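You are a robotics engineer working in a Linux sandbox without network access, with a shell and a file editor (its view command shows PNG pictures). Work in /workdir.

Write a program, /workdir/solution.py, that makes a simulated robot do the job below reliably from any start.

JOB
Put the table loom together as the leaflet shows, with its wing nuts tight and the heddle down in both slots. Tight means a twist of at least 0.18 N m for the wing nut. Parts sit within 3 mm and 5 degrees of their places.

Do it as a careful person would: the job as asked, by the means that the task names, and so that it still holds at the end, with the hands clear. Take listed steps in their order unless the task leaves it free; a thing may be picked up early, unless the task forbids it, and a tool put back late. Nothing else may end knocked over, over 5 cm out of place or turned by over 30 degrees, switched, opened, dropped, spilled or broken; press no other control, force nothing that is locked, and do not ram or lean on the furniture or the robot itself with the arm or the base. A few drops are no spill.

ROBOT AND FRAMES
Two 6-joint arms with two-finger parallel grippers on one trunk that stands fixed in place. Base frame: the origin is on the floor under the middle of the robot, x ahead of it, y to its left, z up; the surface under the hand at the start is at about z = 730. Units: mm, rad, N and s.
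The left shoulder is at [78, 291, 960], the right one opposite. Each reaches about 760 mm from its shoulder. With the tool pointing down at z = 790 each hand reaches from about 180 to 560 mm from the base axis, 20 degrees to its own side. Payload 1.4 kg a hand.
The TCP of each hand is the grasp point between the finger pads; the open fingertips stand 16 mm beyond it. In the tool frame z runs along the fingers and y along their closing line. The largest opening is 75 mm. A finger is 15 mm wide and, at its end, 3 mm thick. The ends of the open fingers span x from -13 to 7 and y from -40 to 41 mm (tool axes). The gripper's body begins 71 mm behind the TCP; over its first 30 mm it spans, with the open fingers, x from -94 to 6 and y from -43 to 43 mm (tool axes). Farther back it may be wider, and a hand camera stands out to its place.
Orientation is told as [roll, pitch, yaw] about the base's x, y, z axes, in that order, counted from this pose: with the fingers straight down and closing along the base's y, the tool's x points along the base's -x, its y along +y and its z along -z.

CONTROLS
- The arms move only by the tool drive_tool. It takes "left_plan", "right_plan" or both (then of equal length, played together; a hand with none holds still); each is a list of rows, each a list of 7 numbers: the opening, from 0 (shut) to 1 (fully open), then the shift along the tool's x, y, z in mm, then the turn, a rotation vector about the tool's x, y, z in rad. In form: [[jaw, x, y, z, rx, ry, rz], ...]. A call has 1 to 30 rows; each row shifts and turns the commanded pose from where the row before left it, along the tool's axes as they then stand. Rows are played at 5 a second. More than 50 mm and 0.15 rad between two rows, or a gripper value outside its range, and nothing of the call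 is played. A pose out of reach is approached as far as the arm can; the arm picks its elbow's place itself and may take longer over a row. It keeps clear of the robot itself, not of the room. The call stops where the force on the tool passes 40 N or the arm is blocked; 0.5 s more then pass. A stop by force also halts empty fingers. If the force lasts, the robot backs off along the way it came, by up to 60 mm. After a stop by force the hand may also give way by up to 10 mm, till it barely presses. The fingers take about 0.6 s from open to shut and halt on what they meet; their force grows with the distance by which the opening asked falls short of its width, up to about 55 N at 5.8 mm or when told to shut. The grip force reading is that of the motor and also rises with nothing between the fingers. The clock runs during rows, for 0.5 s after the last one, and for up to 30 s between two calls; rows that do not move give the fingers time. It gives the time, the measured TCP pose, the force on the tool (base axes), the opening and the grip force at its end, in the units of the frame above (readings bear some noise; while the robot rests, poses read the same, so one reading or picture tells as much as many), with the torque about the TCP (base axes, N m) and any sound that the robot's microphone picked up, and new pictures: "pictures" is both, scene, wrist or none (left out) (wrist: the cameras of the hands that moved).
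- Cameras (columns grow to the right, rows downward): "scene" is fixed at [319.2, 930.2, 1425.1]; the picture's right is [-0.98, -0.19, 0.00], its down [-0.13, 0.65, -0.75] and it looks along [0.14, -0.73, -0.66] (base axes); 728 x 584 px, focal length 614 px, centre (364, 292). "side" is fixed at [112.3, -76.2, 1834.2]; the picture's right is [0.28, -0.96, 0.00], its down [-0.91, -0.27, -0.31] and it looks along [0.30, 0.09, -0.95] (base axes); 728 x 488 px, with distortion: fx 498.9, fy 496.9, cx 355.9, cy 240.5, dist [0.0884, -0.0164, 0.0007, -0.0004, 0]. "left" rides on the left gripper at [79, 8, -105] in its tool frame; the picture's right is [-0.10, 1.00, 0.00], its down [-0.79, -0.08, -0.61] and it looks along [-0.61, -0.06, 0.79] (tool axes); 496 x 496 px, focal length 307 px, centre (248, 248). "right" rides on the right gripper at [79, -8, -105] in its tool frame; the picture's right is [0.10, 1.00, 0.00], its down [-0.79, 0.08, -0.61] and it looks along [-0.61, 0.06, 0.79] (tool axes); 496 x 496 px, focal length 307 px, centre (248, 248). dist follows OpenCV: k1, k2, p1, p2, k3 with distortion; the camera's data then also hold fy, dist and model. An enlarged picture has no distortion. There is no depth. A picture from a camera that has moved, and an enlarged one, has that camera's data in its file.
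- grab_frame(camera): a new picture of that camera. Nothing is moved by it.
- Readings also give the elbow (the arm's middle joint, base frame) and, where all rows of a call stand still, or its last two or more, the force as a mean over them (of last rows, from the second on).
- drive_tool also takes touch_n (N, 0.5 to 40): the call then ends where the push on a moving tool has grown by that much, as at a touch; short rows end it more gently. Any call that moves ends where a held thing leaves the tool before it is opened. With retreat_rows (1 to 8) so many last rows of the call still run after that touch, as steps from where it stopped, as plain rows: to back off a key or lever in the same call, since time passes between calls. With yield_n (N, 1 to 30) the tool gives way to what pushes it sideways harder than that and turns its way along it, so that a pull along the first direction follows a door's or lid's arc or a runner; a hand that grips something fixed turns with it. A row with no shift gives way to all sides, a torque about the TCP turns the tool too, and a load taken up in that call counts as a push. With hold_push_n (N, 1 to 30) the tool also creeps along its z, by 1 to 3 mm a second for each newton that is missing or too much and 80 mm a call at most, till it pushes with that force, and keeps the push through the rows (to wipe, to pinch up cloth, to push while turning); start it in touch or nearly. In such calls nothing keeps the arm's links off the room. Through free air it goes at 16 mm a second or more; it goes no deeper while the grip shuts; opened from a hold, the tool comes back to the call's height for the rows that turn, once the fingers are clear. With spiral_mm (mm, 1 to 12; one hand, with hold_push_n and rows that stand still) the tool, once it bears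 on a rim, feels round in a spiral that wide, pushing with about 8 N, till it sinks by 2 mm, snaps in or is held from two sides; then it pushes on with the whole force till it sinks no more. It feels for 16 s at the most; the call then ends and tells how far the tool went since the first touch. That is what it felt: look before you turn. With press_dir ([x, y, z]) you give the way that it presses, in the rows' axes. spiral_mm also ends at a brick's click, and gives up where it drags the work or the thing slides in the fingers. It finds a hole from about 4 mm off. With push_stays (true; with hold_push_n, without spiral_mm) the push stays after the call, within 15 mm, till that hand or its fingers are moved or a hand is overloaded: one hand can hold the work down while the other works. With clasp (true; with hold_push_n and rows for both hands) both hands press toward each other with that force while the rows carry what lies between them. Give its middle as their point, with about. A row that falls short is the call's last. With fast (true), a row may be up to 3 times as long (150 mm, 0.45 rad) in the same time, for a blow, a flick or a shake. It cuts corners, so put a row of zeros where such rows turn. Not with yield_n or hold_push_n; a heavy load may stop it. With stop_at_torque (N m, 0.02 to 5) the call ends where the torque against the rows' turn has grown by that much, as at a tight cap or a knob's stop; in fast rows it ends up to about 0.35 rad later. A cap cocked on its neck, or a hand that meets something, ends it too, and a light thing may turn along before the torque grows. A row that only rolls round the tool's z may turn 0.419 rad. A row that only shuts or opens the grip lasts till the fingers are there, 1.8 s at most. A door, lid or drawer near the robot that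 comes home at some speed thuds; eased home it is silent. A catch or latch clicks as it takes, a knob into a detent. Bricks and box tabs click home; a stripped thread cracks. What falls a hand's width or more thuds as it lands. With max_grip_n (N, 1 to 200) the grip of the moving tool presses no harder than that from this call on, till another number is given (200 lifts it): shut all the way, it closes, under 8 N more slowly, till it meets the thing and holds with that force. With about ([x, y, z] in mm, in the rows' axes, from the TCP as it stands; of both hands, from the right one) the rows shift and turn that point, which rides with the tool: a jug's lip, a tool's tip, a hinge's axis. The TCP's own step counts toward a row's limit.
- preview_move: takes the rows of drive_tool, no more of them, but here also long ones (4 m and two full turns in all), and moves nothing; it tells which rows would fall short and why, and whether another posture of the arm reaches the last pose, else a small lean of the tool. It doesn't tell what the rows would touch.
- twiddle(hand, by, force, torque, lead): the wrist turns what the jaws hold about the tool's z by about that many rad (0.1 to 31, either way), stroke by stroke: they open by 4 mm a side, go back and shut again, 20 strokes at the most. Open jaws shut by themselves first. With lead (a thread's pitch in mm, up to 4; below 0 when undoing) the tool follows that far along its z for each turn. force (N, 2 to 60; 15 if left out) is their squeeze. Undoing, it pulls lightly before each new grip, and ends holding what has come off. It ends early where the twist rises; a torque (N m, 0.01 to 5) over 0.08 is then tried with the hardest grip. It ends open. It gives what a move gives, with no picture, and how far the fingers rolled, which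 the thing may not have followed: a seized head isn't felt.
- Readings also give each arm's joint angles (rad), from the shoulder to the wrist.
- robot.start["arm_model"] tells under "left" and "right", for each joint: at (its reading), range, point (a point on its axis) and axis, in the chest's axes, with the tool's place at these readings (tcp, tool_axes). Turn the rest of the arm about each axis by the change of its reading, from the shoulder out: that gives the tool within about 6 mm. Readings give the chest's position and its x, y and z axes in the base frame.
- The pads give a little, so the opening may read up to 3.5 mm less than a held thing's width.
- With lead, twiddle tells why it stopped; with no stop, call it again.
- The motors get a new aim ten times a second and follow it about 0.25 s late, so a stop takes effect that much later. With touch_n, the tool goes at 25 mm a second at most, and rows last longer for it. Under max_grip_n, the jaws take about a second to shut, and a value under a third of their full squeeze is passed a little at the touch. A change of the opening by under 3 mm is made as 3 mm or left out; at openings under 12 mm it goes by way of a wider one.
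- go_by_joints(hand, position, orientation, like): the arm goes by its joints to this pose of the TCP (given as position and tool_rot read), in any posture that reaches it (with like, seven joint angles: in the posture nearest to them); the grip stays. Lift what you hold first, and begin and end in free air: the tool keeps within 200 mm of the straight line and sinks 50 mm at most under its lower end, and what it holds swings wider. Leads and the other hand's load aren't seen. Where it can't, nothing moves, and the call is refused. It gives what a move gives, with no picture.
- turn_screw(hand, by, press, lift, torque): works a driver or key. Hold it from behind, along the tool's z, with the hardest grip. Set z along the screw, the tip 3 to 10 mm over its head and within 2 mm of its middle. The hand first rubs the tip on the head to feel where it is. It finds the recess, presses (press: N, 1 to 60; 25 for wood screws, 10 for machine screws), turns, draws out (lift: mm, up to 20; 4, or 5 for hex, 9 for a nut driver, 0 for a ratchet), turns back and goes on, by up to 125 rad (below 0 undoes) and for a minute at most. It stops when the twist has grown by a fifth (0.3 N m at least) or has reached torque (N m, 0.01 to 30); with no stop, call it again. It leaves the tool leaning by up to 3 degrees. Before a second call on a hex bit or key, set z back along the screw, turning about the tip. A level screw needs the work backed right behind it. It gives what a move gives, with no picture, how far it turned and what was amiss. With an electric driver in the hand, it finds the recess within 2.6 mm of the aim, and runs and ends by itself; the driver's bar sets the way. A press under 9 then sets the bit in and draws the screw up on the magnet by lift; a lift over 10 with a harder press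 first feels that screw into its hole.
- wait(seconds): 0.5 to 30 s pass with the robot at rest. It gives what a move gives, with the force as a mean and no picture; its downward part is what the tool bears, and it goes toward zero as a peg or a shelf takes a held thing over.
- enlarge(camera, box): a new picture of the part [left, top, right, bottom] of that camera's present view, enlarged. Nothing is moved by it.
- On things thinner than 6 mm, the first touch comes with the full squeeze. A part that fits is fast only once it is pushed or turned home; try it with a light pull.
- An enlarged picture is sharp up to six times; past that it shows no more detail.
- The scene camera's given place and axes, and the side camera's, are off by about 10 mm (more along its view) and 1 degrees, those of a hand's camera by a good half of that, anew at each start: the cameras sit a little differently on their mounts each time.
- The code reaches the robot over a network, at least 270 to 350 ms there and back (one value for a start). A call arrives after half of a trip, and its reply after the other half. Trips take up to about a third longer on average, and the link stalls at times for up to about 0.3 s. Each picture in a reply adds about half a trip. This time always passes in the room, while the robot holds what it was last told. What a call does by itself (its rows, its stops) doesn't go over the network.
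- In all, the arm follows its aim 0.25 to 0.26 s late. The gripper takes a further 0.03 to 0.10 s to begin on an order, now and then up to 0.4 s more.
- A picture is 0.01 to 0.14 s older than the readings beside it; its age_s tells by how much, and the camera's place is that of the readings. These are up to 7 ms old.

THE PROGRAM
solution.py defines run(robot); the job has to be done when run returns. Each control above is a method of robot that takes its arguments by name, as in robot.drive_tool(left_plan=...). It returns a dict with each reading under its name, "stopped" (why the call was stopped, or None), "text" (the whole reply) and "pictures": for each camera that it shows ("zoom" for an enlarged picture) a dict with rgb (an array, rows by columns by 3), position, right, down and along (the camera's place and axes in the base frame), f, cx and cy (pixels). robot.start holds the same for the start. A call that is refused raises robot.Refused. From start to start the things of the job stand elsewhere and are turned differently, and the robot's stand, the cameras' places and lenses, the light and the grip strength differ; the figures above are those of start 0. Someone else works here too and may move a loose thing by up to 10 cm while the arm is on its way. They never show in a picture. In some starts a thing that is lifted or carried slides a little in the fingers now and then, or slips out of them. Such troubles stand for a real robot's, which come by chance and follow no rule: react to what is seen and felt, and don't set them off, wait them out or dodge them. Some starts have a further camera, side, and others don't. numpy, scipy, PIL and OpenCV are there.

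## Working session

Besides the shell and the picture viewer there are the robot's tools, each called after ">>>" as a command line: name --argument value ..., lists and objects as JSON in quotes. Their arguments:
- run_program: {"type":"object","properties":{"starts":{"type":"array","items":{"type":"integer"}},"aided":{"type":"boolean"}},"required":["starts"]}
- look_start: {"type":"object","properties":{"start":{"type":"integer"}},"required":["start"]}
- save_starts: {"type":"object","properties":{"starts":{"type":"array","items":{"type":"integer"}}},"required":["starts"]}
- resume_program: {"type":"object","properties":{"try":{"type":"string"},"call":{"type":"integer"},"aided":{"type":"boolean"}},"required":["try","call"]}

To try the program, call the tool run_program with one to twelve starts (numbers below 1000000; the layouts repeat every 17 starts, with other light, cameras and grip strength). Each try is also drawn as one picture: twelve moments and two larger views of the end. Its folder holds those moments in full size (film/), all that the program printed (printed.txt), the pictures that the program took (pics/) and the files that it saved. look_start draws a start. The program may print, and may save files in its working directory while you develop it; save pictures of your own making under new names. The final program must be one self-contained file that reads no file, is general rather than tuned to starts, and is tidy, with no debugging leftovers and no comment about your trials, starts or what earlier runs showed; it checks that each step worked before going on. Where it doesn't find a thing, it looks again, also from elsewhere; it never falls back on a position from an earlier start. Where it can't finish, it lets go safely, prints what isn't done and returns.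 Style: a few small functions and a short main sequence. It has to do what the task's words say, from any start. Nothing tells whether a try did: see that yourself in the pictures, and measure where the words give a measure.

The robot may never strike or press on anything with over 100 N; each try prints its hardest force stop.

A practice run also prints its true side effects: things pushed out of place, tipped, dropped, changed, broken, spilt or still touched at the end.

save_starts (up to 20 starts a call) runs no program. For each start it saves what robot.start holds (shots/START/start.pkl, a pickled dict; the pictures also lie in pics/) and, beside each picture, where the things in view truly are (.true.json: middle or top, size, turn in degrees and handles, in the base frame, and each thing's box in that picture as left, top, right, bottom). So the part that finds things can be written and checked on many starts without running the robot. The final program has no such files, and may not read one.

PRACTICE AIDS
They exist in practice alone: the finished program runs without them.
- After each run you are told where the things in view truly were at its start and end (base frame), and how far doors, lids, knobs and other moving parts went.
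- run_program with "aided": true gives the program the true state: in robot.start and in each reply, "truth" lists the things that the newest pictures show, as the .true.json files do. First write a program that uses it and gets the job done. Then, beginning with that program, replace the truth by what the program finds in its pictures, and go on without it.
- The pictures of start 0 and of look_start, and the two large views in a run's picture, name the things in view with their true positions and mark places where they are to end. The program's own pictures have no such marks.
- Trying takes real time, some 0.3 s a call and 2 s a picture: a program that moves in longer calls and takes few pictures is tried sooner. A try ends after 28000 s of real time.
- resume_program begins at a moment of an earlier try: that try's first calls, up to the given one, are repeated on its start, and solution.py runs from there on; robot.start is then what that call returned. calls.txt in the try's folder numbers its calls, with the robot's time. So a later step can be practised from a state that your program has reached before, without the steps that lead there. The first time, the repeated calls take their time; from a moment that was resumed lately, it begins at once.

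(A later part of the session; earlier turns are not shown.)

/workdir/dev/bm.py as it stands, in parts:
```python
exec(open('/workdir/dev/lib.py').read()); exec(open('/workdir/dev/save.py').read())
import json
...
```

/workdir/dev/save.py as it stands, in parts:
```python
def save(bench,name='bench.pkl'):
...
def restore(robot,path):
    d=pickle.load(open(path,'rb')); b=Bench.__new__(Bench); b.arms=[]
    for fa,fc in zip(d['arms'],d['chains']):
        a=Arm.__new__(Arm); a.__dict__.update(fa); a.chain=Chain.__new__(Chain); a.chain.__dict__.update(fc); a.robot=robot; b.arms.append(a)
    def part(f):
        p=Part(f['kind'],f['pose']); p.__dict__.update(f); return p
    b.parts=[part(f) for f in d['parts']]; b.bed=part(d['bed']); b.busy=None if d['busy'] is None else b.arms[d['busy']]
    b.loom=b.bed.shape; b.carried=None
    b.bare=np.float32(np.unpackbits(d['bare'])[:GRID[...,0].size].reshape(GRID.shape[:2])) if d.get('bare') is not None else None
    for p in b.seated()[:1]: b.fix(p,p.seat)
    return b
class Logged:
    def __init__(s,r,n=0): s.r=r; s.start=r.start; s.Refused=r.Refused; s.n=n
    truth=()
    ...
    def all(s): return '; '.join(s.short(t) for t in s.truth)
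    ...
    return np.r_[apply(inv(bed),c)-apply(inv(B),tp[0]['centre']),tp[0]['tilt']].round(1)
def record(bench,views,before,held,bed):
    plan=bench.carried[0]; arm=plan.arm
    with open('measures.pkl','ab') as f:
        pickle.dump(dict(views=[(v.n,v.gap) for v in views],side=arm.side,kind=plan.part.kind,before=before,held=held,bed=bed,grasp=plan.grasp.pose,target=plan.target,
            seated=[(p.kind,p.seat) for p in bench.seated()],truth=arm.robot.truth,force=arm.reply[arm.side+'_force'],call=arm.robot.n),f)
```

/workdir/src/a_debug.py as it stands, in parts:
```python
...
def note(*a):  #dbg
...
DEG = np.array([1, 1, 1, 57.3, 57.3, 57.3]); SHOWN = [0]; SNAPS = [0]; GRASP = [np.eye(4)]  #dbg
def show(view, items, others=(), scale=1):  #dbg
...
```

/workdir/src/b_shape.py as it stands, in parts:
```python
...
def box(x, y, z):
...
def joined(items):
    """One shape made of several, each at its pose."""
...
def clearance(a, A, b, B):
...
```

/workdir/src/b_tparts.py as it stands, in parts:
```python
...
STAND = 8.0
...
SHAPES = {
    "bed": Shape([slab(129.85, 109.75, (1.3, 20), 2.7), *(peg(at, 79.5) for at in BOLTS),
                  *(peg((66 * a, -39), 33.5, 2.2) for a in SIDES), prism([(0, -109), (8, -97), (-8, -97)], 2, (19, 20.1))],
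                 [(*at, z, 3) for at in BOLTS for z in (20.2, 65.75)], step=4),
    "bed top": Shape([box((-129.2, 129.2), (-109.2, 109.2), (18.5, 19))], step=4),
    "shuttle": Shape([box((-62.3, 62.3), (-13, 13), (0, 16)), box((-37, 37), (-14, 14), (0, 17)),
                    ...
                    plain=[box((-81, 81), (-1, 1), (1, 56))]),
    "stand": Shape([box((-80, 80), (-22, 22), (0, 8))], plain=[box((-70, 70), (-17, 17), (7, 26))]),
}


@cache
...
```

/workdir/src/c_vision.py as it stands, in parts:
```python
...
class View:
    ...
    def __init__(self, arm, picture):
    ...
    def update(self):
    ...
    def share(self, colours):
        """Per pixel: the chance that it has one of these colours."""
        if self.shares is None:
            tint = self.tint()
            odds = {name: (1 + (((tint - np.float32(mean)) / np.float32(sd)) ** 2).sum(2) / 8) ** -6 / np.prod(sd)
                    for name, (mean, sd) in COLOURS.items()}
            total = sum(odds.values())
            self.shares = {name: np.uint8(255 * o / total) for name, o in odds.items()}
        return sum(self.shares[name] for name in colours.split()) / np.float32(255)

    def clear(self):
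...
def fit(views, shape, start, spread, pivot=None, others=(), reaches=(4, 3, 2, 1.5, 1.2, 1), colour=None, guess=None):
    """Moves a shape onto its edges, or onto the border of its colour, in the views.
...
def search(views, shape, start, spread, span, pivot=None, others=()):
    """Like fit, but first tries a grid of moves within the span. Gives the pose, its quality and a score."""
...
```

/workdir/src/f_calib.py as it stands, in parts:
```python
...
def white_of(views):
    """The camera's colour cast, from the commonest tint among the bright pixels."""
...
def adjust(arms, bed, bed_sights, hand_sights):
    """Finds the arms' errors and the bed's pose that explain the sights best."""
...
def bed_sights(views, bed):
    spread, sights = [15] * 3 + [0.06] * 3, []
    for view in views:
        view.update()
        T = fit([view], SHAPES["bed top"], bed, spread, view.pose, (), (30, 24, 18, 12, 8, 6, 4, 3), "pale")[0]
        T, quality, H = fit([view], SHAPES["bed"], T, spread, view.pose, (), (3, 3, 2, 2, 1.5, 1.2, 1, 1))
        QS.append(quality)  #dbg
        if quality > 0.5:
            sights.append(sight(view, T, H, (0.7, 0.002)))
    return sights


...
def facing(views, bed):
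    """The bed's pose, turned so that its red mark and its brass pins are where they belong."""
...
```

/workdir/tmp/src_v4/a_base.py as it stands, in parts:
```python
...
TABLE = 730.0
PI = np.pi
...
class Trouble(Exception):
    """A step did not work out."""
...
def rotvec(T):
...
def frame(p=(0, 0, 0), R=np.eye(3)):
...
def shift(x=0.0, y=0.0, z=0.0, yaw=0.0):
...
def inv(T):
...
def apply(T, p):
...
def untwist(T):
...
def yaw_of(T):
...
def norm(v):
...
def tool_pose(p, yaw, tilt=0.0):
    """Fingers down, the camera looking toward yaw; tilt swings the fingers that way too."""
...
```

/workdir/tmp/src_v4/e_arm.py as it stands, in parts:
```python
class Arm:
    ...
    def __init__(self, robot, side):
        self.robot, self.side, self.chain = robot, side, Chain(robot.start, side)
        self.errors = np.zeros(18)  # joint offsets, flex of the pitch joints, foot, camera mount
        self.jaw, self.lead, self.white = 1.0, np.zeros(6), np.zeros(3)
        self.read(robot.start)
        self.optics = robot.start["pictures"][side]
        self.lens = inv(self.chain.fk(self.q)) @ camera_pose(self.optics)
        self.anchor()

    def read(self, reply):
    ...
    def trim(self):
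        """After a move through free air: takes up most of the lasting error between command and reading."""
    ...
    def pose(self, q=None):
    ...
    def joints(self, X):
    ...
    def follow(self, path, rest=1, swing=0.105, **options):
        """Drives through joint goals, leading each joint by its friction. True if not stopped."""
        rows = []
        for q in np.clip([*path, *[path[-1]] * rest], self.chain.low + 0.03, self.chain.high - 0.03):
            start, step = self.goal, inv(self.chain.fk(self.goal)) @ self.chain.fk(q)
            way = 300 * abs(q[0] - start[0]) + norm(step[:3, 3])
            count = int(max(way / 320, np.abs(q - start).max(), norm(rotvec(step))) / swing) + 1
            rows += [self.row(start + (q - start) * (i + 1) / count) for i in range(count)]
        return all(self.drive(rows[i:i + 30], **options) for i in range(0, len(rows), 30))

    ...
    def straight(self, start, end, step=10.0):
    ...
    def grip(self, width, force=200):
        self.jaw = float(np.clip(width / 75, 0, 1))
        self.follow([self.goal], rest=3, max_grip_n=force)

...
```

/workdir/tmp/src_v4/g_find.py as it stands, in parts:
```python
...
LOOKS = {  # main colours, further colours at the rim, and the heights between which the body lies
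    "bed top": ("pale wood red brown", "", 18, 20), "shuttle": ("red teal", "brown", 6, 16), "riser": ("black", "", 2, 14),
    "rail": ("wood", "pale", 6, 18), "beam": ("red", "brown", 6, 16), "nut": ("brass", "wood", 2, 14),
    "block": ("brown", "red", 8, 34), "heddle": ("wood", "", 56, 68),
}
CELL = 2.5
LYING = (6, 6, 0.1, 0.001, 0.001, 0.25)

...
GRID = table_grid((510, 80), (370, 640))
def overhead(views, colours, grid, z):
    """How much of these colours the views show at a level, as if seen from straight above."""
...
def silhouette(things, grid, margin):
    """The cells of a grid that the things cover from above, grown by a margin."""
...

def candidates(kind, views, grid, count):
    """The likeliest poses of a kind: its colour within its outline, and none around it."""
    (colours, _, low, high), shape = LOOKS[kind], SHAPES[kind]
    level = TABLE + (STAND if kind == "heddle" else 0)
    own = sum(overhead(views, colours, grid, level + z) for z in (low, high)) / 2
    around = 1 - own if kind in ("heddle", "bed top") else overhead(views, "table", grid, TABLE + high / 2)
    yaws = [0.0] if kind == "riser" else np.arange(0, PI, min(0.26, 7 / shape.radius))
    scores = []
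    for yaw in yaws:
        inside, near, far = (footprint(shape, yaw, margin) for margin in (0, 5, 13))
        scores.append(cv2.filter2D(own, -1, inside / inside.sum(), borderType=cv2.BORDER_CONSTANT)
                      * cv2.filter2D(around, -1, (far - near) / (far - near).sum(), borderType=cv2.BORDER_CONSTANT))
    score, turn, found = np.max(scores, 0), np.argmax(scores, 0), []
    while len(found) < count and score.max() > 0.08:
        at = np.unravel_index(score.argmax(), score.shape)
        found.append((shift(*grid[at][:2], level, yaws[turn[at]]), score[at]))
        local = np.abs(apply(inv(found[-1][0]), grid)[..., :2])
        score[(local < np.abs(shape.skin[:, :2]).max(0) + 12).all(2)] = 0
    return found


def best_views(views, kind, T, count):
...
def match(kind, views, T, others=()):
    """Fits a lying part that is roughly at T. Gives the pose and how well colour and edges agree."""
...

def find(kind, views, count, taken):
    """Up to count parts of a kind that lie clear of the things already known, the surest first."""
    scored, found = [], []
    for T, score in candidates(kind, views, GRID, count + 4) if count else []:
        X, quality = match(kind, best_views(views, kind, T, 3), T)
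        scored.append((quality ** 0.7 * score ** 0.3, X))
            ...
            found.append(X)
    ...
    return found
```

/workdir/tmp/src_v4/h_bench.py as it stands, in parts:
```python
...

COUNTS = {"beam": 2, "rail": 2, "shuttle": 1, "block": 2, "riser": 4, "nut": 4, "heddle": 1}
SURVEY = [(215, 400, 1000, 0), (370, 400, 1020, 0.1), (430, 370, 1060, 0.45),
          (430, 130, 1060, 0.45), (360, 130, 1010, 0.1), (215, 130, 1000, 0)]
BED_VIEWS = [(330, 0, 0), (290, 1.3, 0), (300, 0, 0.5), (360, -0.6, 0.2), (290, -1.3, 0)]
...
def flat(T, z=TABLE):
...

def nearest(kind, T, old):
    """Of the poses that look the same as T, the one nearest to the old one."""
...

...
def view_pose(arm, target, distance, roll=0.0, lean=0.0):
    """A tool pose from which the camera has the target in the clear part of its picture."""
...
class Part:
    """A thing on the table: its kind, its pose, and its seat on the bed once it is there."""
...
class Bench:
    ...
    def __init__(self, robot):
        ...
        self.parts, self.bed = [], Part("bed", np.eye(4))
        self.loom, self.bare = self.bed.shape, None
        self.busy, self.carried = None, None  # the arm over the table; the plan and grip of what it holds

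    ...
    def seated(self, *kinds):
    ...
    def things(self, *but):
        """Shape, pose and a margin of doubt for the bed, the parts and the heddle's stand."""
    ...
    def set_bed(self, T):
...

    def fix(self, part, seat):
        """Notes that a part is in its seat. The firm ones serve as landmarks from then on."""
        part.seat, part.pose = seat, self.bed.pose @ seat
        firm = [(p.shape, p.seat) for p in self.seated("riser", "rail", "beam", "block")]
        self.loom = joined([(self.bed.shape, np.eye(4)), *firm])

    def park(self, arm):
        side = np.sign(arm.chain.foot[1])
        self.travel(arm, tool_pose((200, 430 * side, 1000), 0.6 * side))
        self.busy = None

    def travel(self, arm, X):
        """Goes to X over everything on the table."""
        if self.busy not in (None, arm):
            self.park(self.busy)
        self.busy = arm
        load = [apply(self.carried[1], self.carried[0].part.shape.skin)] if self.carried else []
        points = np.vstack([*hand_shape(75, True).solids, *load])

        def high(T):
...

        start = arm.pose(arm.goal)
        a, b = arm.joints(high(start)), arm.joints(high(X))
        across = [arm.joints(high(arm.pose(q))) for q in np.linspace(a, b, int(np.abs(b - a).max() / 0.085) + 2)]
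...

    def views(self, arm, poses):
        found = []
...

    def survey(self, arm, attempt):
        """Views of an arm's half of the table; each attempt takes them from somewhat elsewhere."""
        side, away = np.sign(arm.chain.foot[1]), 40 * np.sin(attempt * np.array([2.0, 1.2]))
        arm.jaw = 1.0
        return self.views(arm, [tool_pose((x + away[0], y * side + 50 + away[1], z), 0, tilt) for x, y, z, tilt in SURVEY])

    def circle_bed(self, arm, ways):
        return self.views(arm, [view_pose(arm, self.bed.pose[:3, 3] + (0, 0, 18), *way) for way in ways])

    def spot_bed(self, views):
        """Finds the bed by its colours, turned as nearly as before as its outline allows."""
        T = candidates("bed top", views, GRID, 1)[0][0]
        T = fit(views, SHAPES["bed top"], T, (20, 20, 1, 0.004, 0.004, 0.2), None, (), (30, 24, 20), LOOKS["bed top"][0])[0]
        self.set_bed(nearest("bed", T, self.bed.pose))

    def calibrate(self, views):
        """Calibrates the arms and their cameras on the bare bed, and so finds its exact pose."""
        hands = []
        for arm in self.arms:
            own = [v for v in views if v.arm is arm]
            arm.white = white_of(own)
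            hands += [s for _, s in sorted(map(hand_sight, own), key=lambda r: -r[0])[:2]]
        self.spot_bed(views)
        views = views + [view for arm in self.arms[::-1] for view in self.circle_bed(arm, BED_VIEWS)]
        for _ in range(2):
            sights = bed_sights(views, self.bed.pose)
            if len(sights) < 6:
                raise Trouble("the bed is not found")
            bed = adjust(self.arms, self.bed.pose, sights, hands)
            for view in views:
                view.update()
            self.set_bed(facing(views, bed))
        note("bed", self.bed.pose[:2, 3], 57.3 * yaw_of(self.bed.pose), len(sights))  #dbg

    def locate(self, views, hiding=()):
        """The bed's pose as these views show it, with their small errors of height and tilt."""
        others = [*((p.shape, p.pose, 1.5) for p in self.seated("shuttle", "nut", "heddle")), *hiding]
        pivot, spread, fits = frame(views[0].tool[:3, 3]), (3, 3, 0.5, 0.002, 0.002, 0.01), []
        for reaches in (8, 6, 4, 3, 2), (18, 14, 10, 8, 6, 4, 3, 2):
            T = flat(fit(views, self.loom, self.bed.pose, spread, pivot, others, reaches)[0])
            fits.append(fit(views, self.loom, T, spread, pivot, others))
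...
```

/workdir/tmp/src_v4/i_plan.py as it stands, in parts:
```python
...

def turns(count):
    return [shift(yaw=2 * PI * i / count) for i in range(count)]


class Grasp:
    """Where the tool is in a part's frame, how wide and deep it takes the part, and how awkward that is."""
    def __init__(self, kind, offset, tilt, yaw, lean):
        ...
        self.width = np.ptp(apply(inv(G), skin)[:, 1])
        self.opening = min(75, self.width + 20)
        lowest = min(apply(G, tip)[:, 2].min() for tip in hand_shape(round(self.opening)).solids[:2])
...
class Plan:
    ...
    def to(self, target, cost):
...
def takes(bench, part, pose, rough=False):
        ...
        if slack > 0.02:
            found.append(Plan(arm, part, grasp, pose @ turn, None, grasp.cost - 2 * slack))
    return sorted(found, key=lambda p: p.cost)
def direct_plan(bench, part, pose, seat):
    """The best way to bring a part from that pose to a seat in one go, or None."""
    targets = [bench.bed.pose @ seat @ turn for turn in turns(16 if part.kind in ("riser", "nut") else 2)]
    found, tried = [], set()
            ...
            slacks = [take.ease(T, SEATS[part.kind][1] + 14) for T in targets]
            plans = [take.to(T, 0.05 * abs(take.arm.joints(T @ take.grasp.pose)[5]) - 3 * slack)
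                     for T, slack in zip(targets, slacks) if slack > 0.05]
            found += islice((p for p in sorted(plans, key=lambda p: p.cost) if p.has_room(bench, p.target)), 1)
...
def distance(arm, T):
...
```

View /workdir/tmp/a.png

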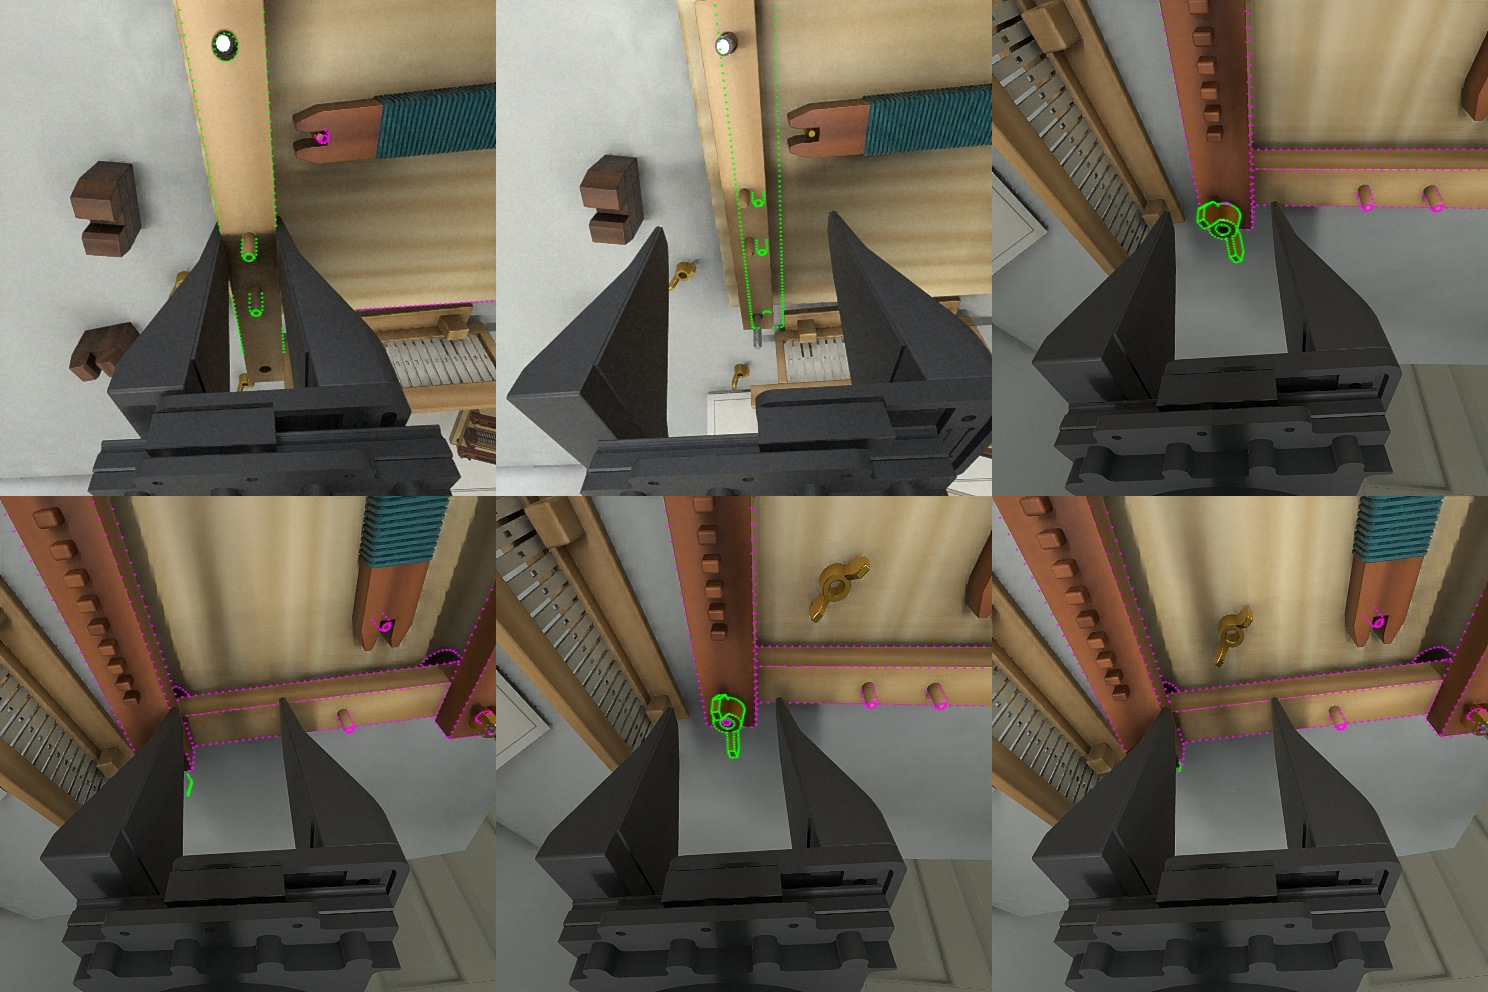

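```bash
cd /workdir; cp -r src tmp/src_v5; python - <<'E'
def sub(path,*pairs):
    s=open(path).read()
    for a,b in zip(pairs[::2],pairs[1::2]):
        assert s.count(a)==1,(path,a,s.count(a))
        s=s.replace(a,b)
    open(path,'w').write(s)

sub('src/e_arm.py',
'''self.jaw, self.lead, self.white = 1.0, np.zeros(6), np.zeros(3)''',
'''self.jaw = self.jaw_sent = 1.0
        self.lead, self.white = np.zeros(6), np.zeros(3)''',
'''        """Drives through joint goals, leading each joint by its friction. True if not stopped."""
        rows = []
''','''        """Sets the fingers, then drives through joint goals, leading each joint by its friction. True if not stopped."""
        rows, self.jaw_sent = [[self.jaw] + [0.0] * 6] * (self.jaw != self.jaw_sent), self.jaw
''',
'''self.follow([self.goal], rest=3, max_grip_n=force)''','''self.follow([self.goal], rest=2, max_grip_n=force)''')

sub('src/f_calib.py',
'''        T = fit([view], SHAPES["bed top"], bed, spread, view.pose, (), (30, 24, 18, 12, 8, 6, 4, 3), "pale")[0]
        T, quality, H = fit([view], SHAPES["bed"], T, spread, view.pose, (), (3, 3, 2, 2, 1.5, 1.2, 1, 1))
        QS.append(quality)  #dbg
        if quality > 0.5:''','''        rough = fit([view], SHAPES["bed top"], bed, spread, view.pose, (), (30, 24, 18, 12, 8, 6, 4, 3), "pale")[0]
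        T, quality, H = max((fit([view], SHAPES["bed"], X, spread, view.pose, (), (4, 3, 2, 2, 1.5, 1.2, 1, 1))
                             for X in (rough, bed)), key=lambda r: r[1])
        QS.append(quality)  #dbg
        if quality > 0.55:''')

sub('src/c_vision.py',
'''            self.shares = {name: np.uint8(255 * o / total) for name, o in odds.items()}
''','''            self.shares = {name: np.uint8(255 * o / total) for name, o in odds.items()}
            self.shares["edge"] = cv2.dilate(np.uint8(255 * (self.tensor[..., :2].sum(2) > 0.02 ** 2)), np.ones((5, 5)))
''')

s=open('src/g_find.py').read()
s=s[:s.index('def find(kind')]+'''def find(views, wanted, taken, level):
    """The wanted numbers of parts that lie at a level, clear of the things already known. The surest come first."""
    scored, found = [], []
    for kind, count in wanted.items():
        for T, score in candidates(kind, views, level, count + 4) if count else []:
            X, quality = match(kind, best_views(views, kind, T, 3), T)
            scored.append((quality ** 0.7 * score ** 0.3, kind, X))
    for quality, kind, X in sorted(scored, key=lambda r: -r[0]):
        others = [*taken, *((SHAPES[k], Y) for k, Y in found)]
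        if quality > 0.2 and all(clearance(SHAPES[kind], X, *o[:2]) > -1.5 for o in others):
            if sum(k == kind for k, _ in found) < wanted[kind]:
                found.append((kind, X))
            note("found" if found[-1][1] is X else "spare", kind, X[:3, 3].round(), round(quality, 2))  #dbg
    return found


'''
open('src/g_find.py','w').write(s)
sub('src/g_find.py',
'''"bed top": ("pale wood red brown", "", 18, 20), "shuttle"''','''"bed top": ("pale", "", 18, 20), "loom": ("pale wood red brown", "", 18, 20),
    "shuttle"''',
'''def candidates(kind, views, grid, count):
    """The likeliest poses of a kind: its colour within its outline, and none around it."""
    (colours, _, low, high), shape = LOOKS[kind], SHAPES[kind]
    level = TABLE + (STAND if kind == "heddle" else 0)
    own = sum(overhead(views, colours, grid, level + z) for z in (low, high)) / 2
    around = 1 - own if kind in ("heddle", "bed top") else overhead(views, "table", grid, TABLE + high / 2)
''','''def candidates(kind, views, level, count):
    """The likeliest poses of a kind: its colour within its outline, and none around it."""
    (colours, _, low, high), shape = LOOKS[kind], SHAPES[kind]
    level += STAND * (kind == "heddle")
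    own = sum(overhead(views, colours, GRID, level + z) for z in (low, high)) / 2
    on_table = level == TABLE and kind in COUNTS
    around = overhead(views, "table", GRID, TABLE + high / 2) if on_table else 1 - own
''',
'''shift(*grid[at][:2]''','''shift(*GRID[at][:2]''',
'''apply(inv(found[-1][0]), grid)''','''apply(inv(found[-1][0]), GRID)''',
'''CELL = 2.5
''','''COUNTS = {"shuttle": 1, "riser": 4, "rail": 2, "beam": 2, "nut": 4, "block": 2, "heddle": 1}
CELL = 2.5
''')
sub('src/b_tparts.py','''plain=[box((-70, 70), (-17, 17), (7, 26))]),
}
''','''plain=[box((-70, 70), (-17, 17), (7, 26))]),
}
SHAPES["loom"] = SHAPES["bed top"]
''')

s=open('src/h_bench.py').read()
s=s.replace('''COUNTS = {"beam": 2, "rail": 2, "shuttle": 1, "block": 2, "riser": 4, "nut": 4, "heddle": 1}
''','')
a=s.index('    def fix(self'); b=s.index('    def park(')
s=s[:a]+'''    def fix(self, part, seat):
        """Notes that a part is in a seat, or with None that it is not. Firm ones serve as landmarks."""
        part.seat = seat
        self.set_bed(self.bed.pose)
        firm = [(p.shape, p.seat) for p in self.seated("shuttle", "riser", "rail", "beam", "block")]
        self.loom = joined([(self.bed.shape, np.eye(4)), *firm])

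    def lose(self, part):
        self.parts.remove(part)
        self.fix(part, None)
        raise Trouble(f"the {part.kind} is not where it should be")

    def doubt(self, arm, X):
        """What speaks against a pose: the mishaps that the arm has had in or near it."""
        return sum(2 * np.exp(-(norm((X - M)[:2, 3]) / 40) ** 2 - (norm(rotvec(inv(M) @ X)) / 0.4) ** 2)
                   for other, M in self.mishaps if other is arm)

'''+s[b:]
a=s.index('        start = arm.pose(arm.goal)\n'); b=s.index('    def views(')
s=s[:a]+'''        for _ in range(3):
            start = arm.pose(arm.goal)
            a, b = arm.joints(high(start)), arm.joints(high(X))
            across = [arm.joints(high(arm.pose(q))) for q in np.linspace(a, b, int(np.abs(b - a).max() / 0.085) + 2)]
            if arm.follow(arm.straight(start, high(start), 25) + across[1:] + arm.straight(high(X), X, 25)):
                return arm.trim()
            if arm.reply["stopped"]:
                break
            if norm((arm.pose() - X)[:3, 3]) < 20:
                return
        raise Trouble("the arm was stopped on its way")

'''+s[b:]
a=s.index('    def survey(')
s=s[:a]+'''    def survey(self, arm, attempt):
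        """Views of an arm's half of the table; each attempt takes them from somewhat elsewhere."""
        side, ahead, aside = np.sign(arm.chain.foot[1]), 25 - 25 * np.cos(2 * attempt), 30 * np.sin(1.2 * attempt)
        arm.jaw = 1.0
        return self.views(arm, [tool_pose((x + ahead, y * side + 50 + aside, z), 0, tilt) for x, y, z, tilt in SURVEY])

    def circle_bed(self, arm, ways):
        return self.views(arm, [view_pose(arm, self.bed.pose[:3, 3] + (0, 0, 18), *way) for way in ways])

    def spot_bed(self, views):
        """Finds the bed by its colours, turned as nearly as before as its outline allows."""
        kind = "loom" if self.seated("rail") else "bed top"
        spots = candidates(kind, views, TABLE, 1)
        if not spots:
            raise Trouble("the bed is not found")
        T = spots[0][0]
        if self.bare is not None:
            T = T @ shift(yaw=PI / 2 * round((yaw_of(self.bed.pose) - yaw_of(T)) / (PI / 2)))
        return flat(fit(views, SHAPES[kind], T, (20, 20, 1, 0.004, 0.004, 0.2), None, (), (30, 24, 18, 12), LOOKS[kind][0])[0])

    def calibrate(self, views):
        """Calibrates the arms and their cameras on the bare bed, and so finds its exact pose."""
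        hands = []
        for arm in self.arms:
            own = [v for v in views if v.arm is arm]
            arm.white = white_of(own)
            hands += [s for _, s in sorted(map(hand_sight, own), key=lambda r: -r[0])[:2]]
        self.set_bed(self.spot_bed(views))
        views = views + [view for arm in self.arms[::-1] for view in self.circle_bed(arm, BED_VIEWS)]
        for ways in (turns(4)[:2], turns(1), turns(1)):
            sights, bed = max(((bed_sights(views, T), T) for T in self.bed.pose @ ways), key=lambda r: len(r[0]))
            if min(sum(s[0].arm is arm for s in sights) for arm in self.arms) < 3:
                raise Trouble("the bed is not found")
            bed = adjust(self.arms, bed, sights, hands)
            for view in views:
                view.update()
            self.set_bed(facing(views, bed))
            note("bed", self.bed.pose[:2, 3], 57.3 * yaw_of(self.bed.pose), len(sights))  #dbg

    def locate(self, views, hiding=()):
        """The bed's pose as these views show it, with their small errors of height and tilt."""
        others = [*((p.shape, p.pose, 1.5) for p in self.seated("nut", "heddle")), *hiding]
        T, quality, _ = search(views, self.loom, self.bed.pose, (4, 4, 3, 0.012, 0.012, 0.012), (12, 12, 0, 0, 0, 0.024),
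                               frame(views[0].tool[:3, 3]), others)
        note("   bed", quality, untwist(inv(self.bed.pose) @ T) * DEG)  #dbg
        record("locate", self, views, hiding=[(o[1]) for o in hiding], result=T, quality=quality)  #dbg
        if quality < 0.3:
            show(views[0], [(self.loom, T)])  #dbg
            raise Trouble("the bed is not where it was")
        self.set_bed(T)
        return T

    def refind_bed(self, views):
        """Finds the bed again, near its last place or else where its colours are."""
        view = best_views(views, "bed", self.bed.pose, 1)
        spread, span = (12, 12, 5, 0.02, 0.02, 0.06), (16, 16, 0, 0, 0, 0.07)
        fits = [search(view, self.loom, T, spread, span) for T in (self.bed.pose, self.spot_bed(views))]
        self.set_bed(max(fits, key=lambda r: r[2])[0])
        self.locate(view)

    def explore(self, attempt):
        """Looks the table over for the bed, the loose parts and bare places."""
        for arm in self.arms:
            self.park(arm)
        views = [view for arm in self.arms for view in self.survey(arm, attempt)]
        if self.bare is None:
            self.calibrate(views)
        else:
            views += self.circle_bed(self.busy, BED_VIEWS[:3])
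            self.refind_bed(views)
        self.parts = [p for p in self.parts if p.pose[2, 3] > TABLE + 15]
        for level in (TABLE, TABLE + 20):  # what is missing on the table may have fallen on the bed
            wanted = {kind: count - sum(p.kind == kind for p in self.parts) for kind, count in COUNTS.items()}
            self.parts += [Part(kind, T) for kind, T in find(views, wanted, self.things(), level)
                           if level == TABLE or self.bed.shape.distance(apply(inv(self.bed.pose), [T[:3, 3]])) < 1]
        table = overhead(views, "table", GRID, TABLE) - overhead(views, "edge", GRID, TABLE) / 2
        self.bare = np.maximum(cv2.GaussianBlur(table, (0, 0), 1) > 0.45, silhouette(self.things(), GRID, 22))
        cv2.imwrite(f"bare{attempt}.png", np.uint8(self.bare * 255 - 100 * silhouette(self.things(), GRID, 0)))  #dbg


'''
s=s.replace('''        self.loom, self.bare = self.bed.shape, None
''','''        self.loom, self.bare, self.mishaps = self.bed.shape, None, []
''')
s=s.replace('''def nearest(kind''','''def turns(count):
    return np.array([shift(yaw=2 * PI * i / count) for i in range(count)])


def nearest(kind''')
open('src/h_bench.py','w').write(s)

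sub('src/i_plan.py',
'''def turns(count):
    return [shift(yaw=2 * PI * i / count) for i in range(count)]


''','',
'''self.opening = min(75, self.width + 20)''','''self.opening = min(75, self.width + (36 if kind == "heddle" else 20))''',
'''None, grasp.cost - 2 * slack))''','''None,
                              grasp.cost - 2 * slack + bench.doubt(arm, pose @ turn @ grasp.pose)))''',
'''            plans = [take.to(T, 0.05 * abs(take.arm.joints(T @ take.grasp.pose)[5]) - 3 * slack)
                     for T, slack in zip(targets, slacks) if slack > 0.05]''',
'''            plans = [take.to(T, 0.05 * abs(take.arm.joints(X)[5]) - 3 * slack + bench.doubt(take.arm, X))
                     for T, X, slack in zip(targets, targets @ take.grasp.pose, slacks) if slack > 0.05]''',
'''targets = [bench.bed.pose @ seat @ turn for turn in turns(16 if part.kind in ("riser", "nut") else 2)]''',
'''targets = bench.bed.pose @ seat @ turns(16 if part.kind in ("riser", "nut") else 2)''')

s=open('dev/save.py').read()
s=s[:s.index('def record(')]+'''def record(tag,bench,views,**k):
    arm=views[0].arm
    with open('records.pkl','ab') as f:
        pickle.dump(dict(tag=tag,views=[(v.n,v.gap) for v in views],side=arm.side,bed=bench.bed.pose,parts=[(p.kind,p.pose,p.seat) for p in bench.parts],
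            truth=arm.robot.truth,force=arm.reply[arm.side+'_force'],call=arm.robot.n,shown=SHOWN[0],**k),f)
'''
s=s.replace("b.loom=b.bed.shape; b.carried=None","b.loom=b.bed.shape; b.carried=None; b.mishaps=[]")
s=s.replace("a.robot=robot; b.arms","a.robot=robot; a.jaw_sent=a.jaw; b.arms")
s=s.replace("def __init__(s,r,n=0): s.r=r;","def __init__(s,r,n=0): n or pickle.dump(r.start,open('start.pkl','wb')); s.r=r;")
open('dev/save.py','w').write(s)
E
grep -n "truth\|np.packbits" dev/save.py | head -3 | cut -c1-100
```

```text
3:    d=dict(arms=[dict(flatten(a),optics=dict(f=a.optics['f'])) for a in bench.arms],chains=[a.chai
18:    truth=()
20:    def near(s,T,kind=''): return [s.short(t) for t in s.truth if norm(np.array(t['centre'][:2])-
```

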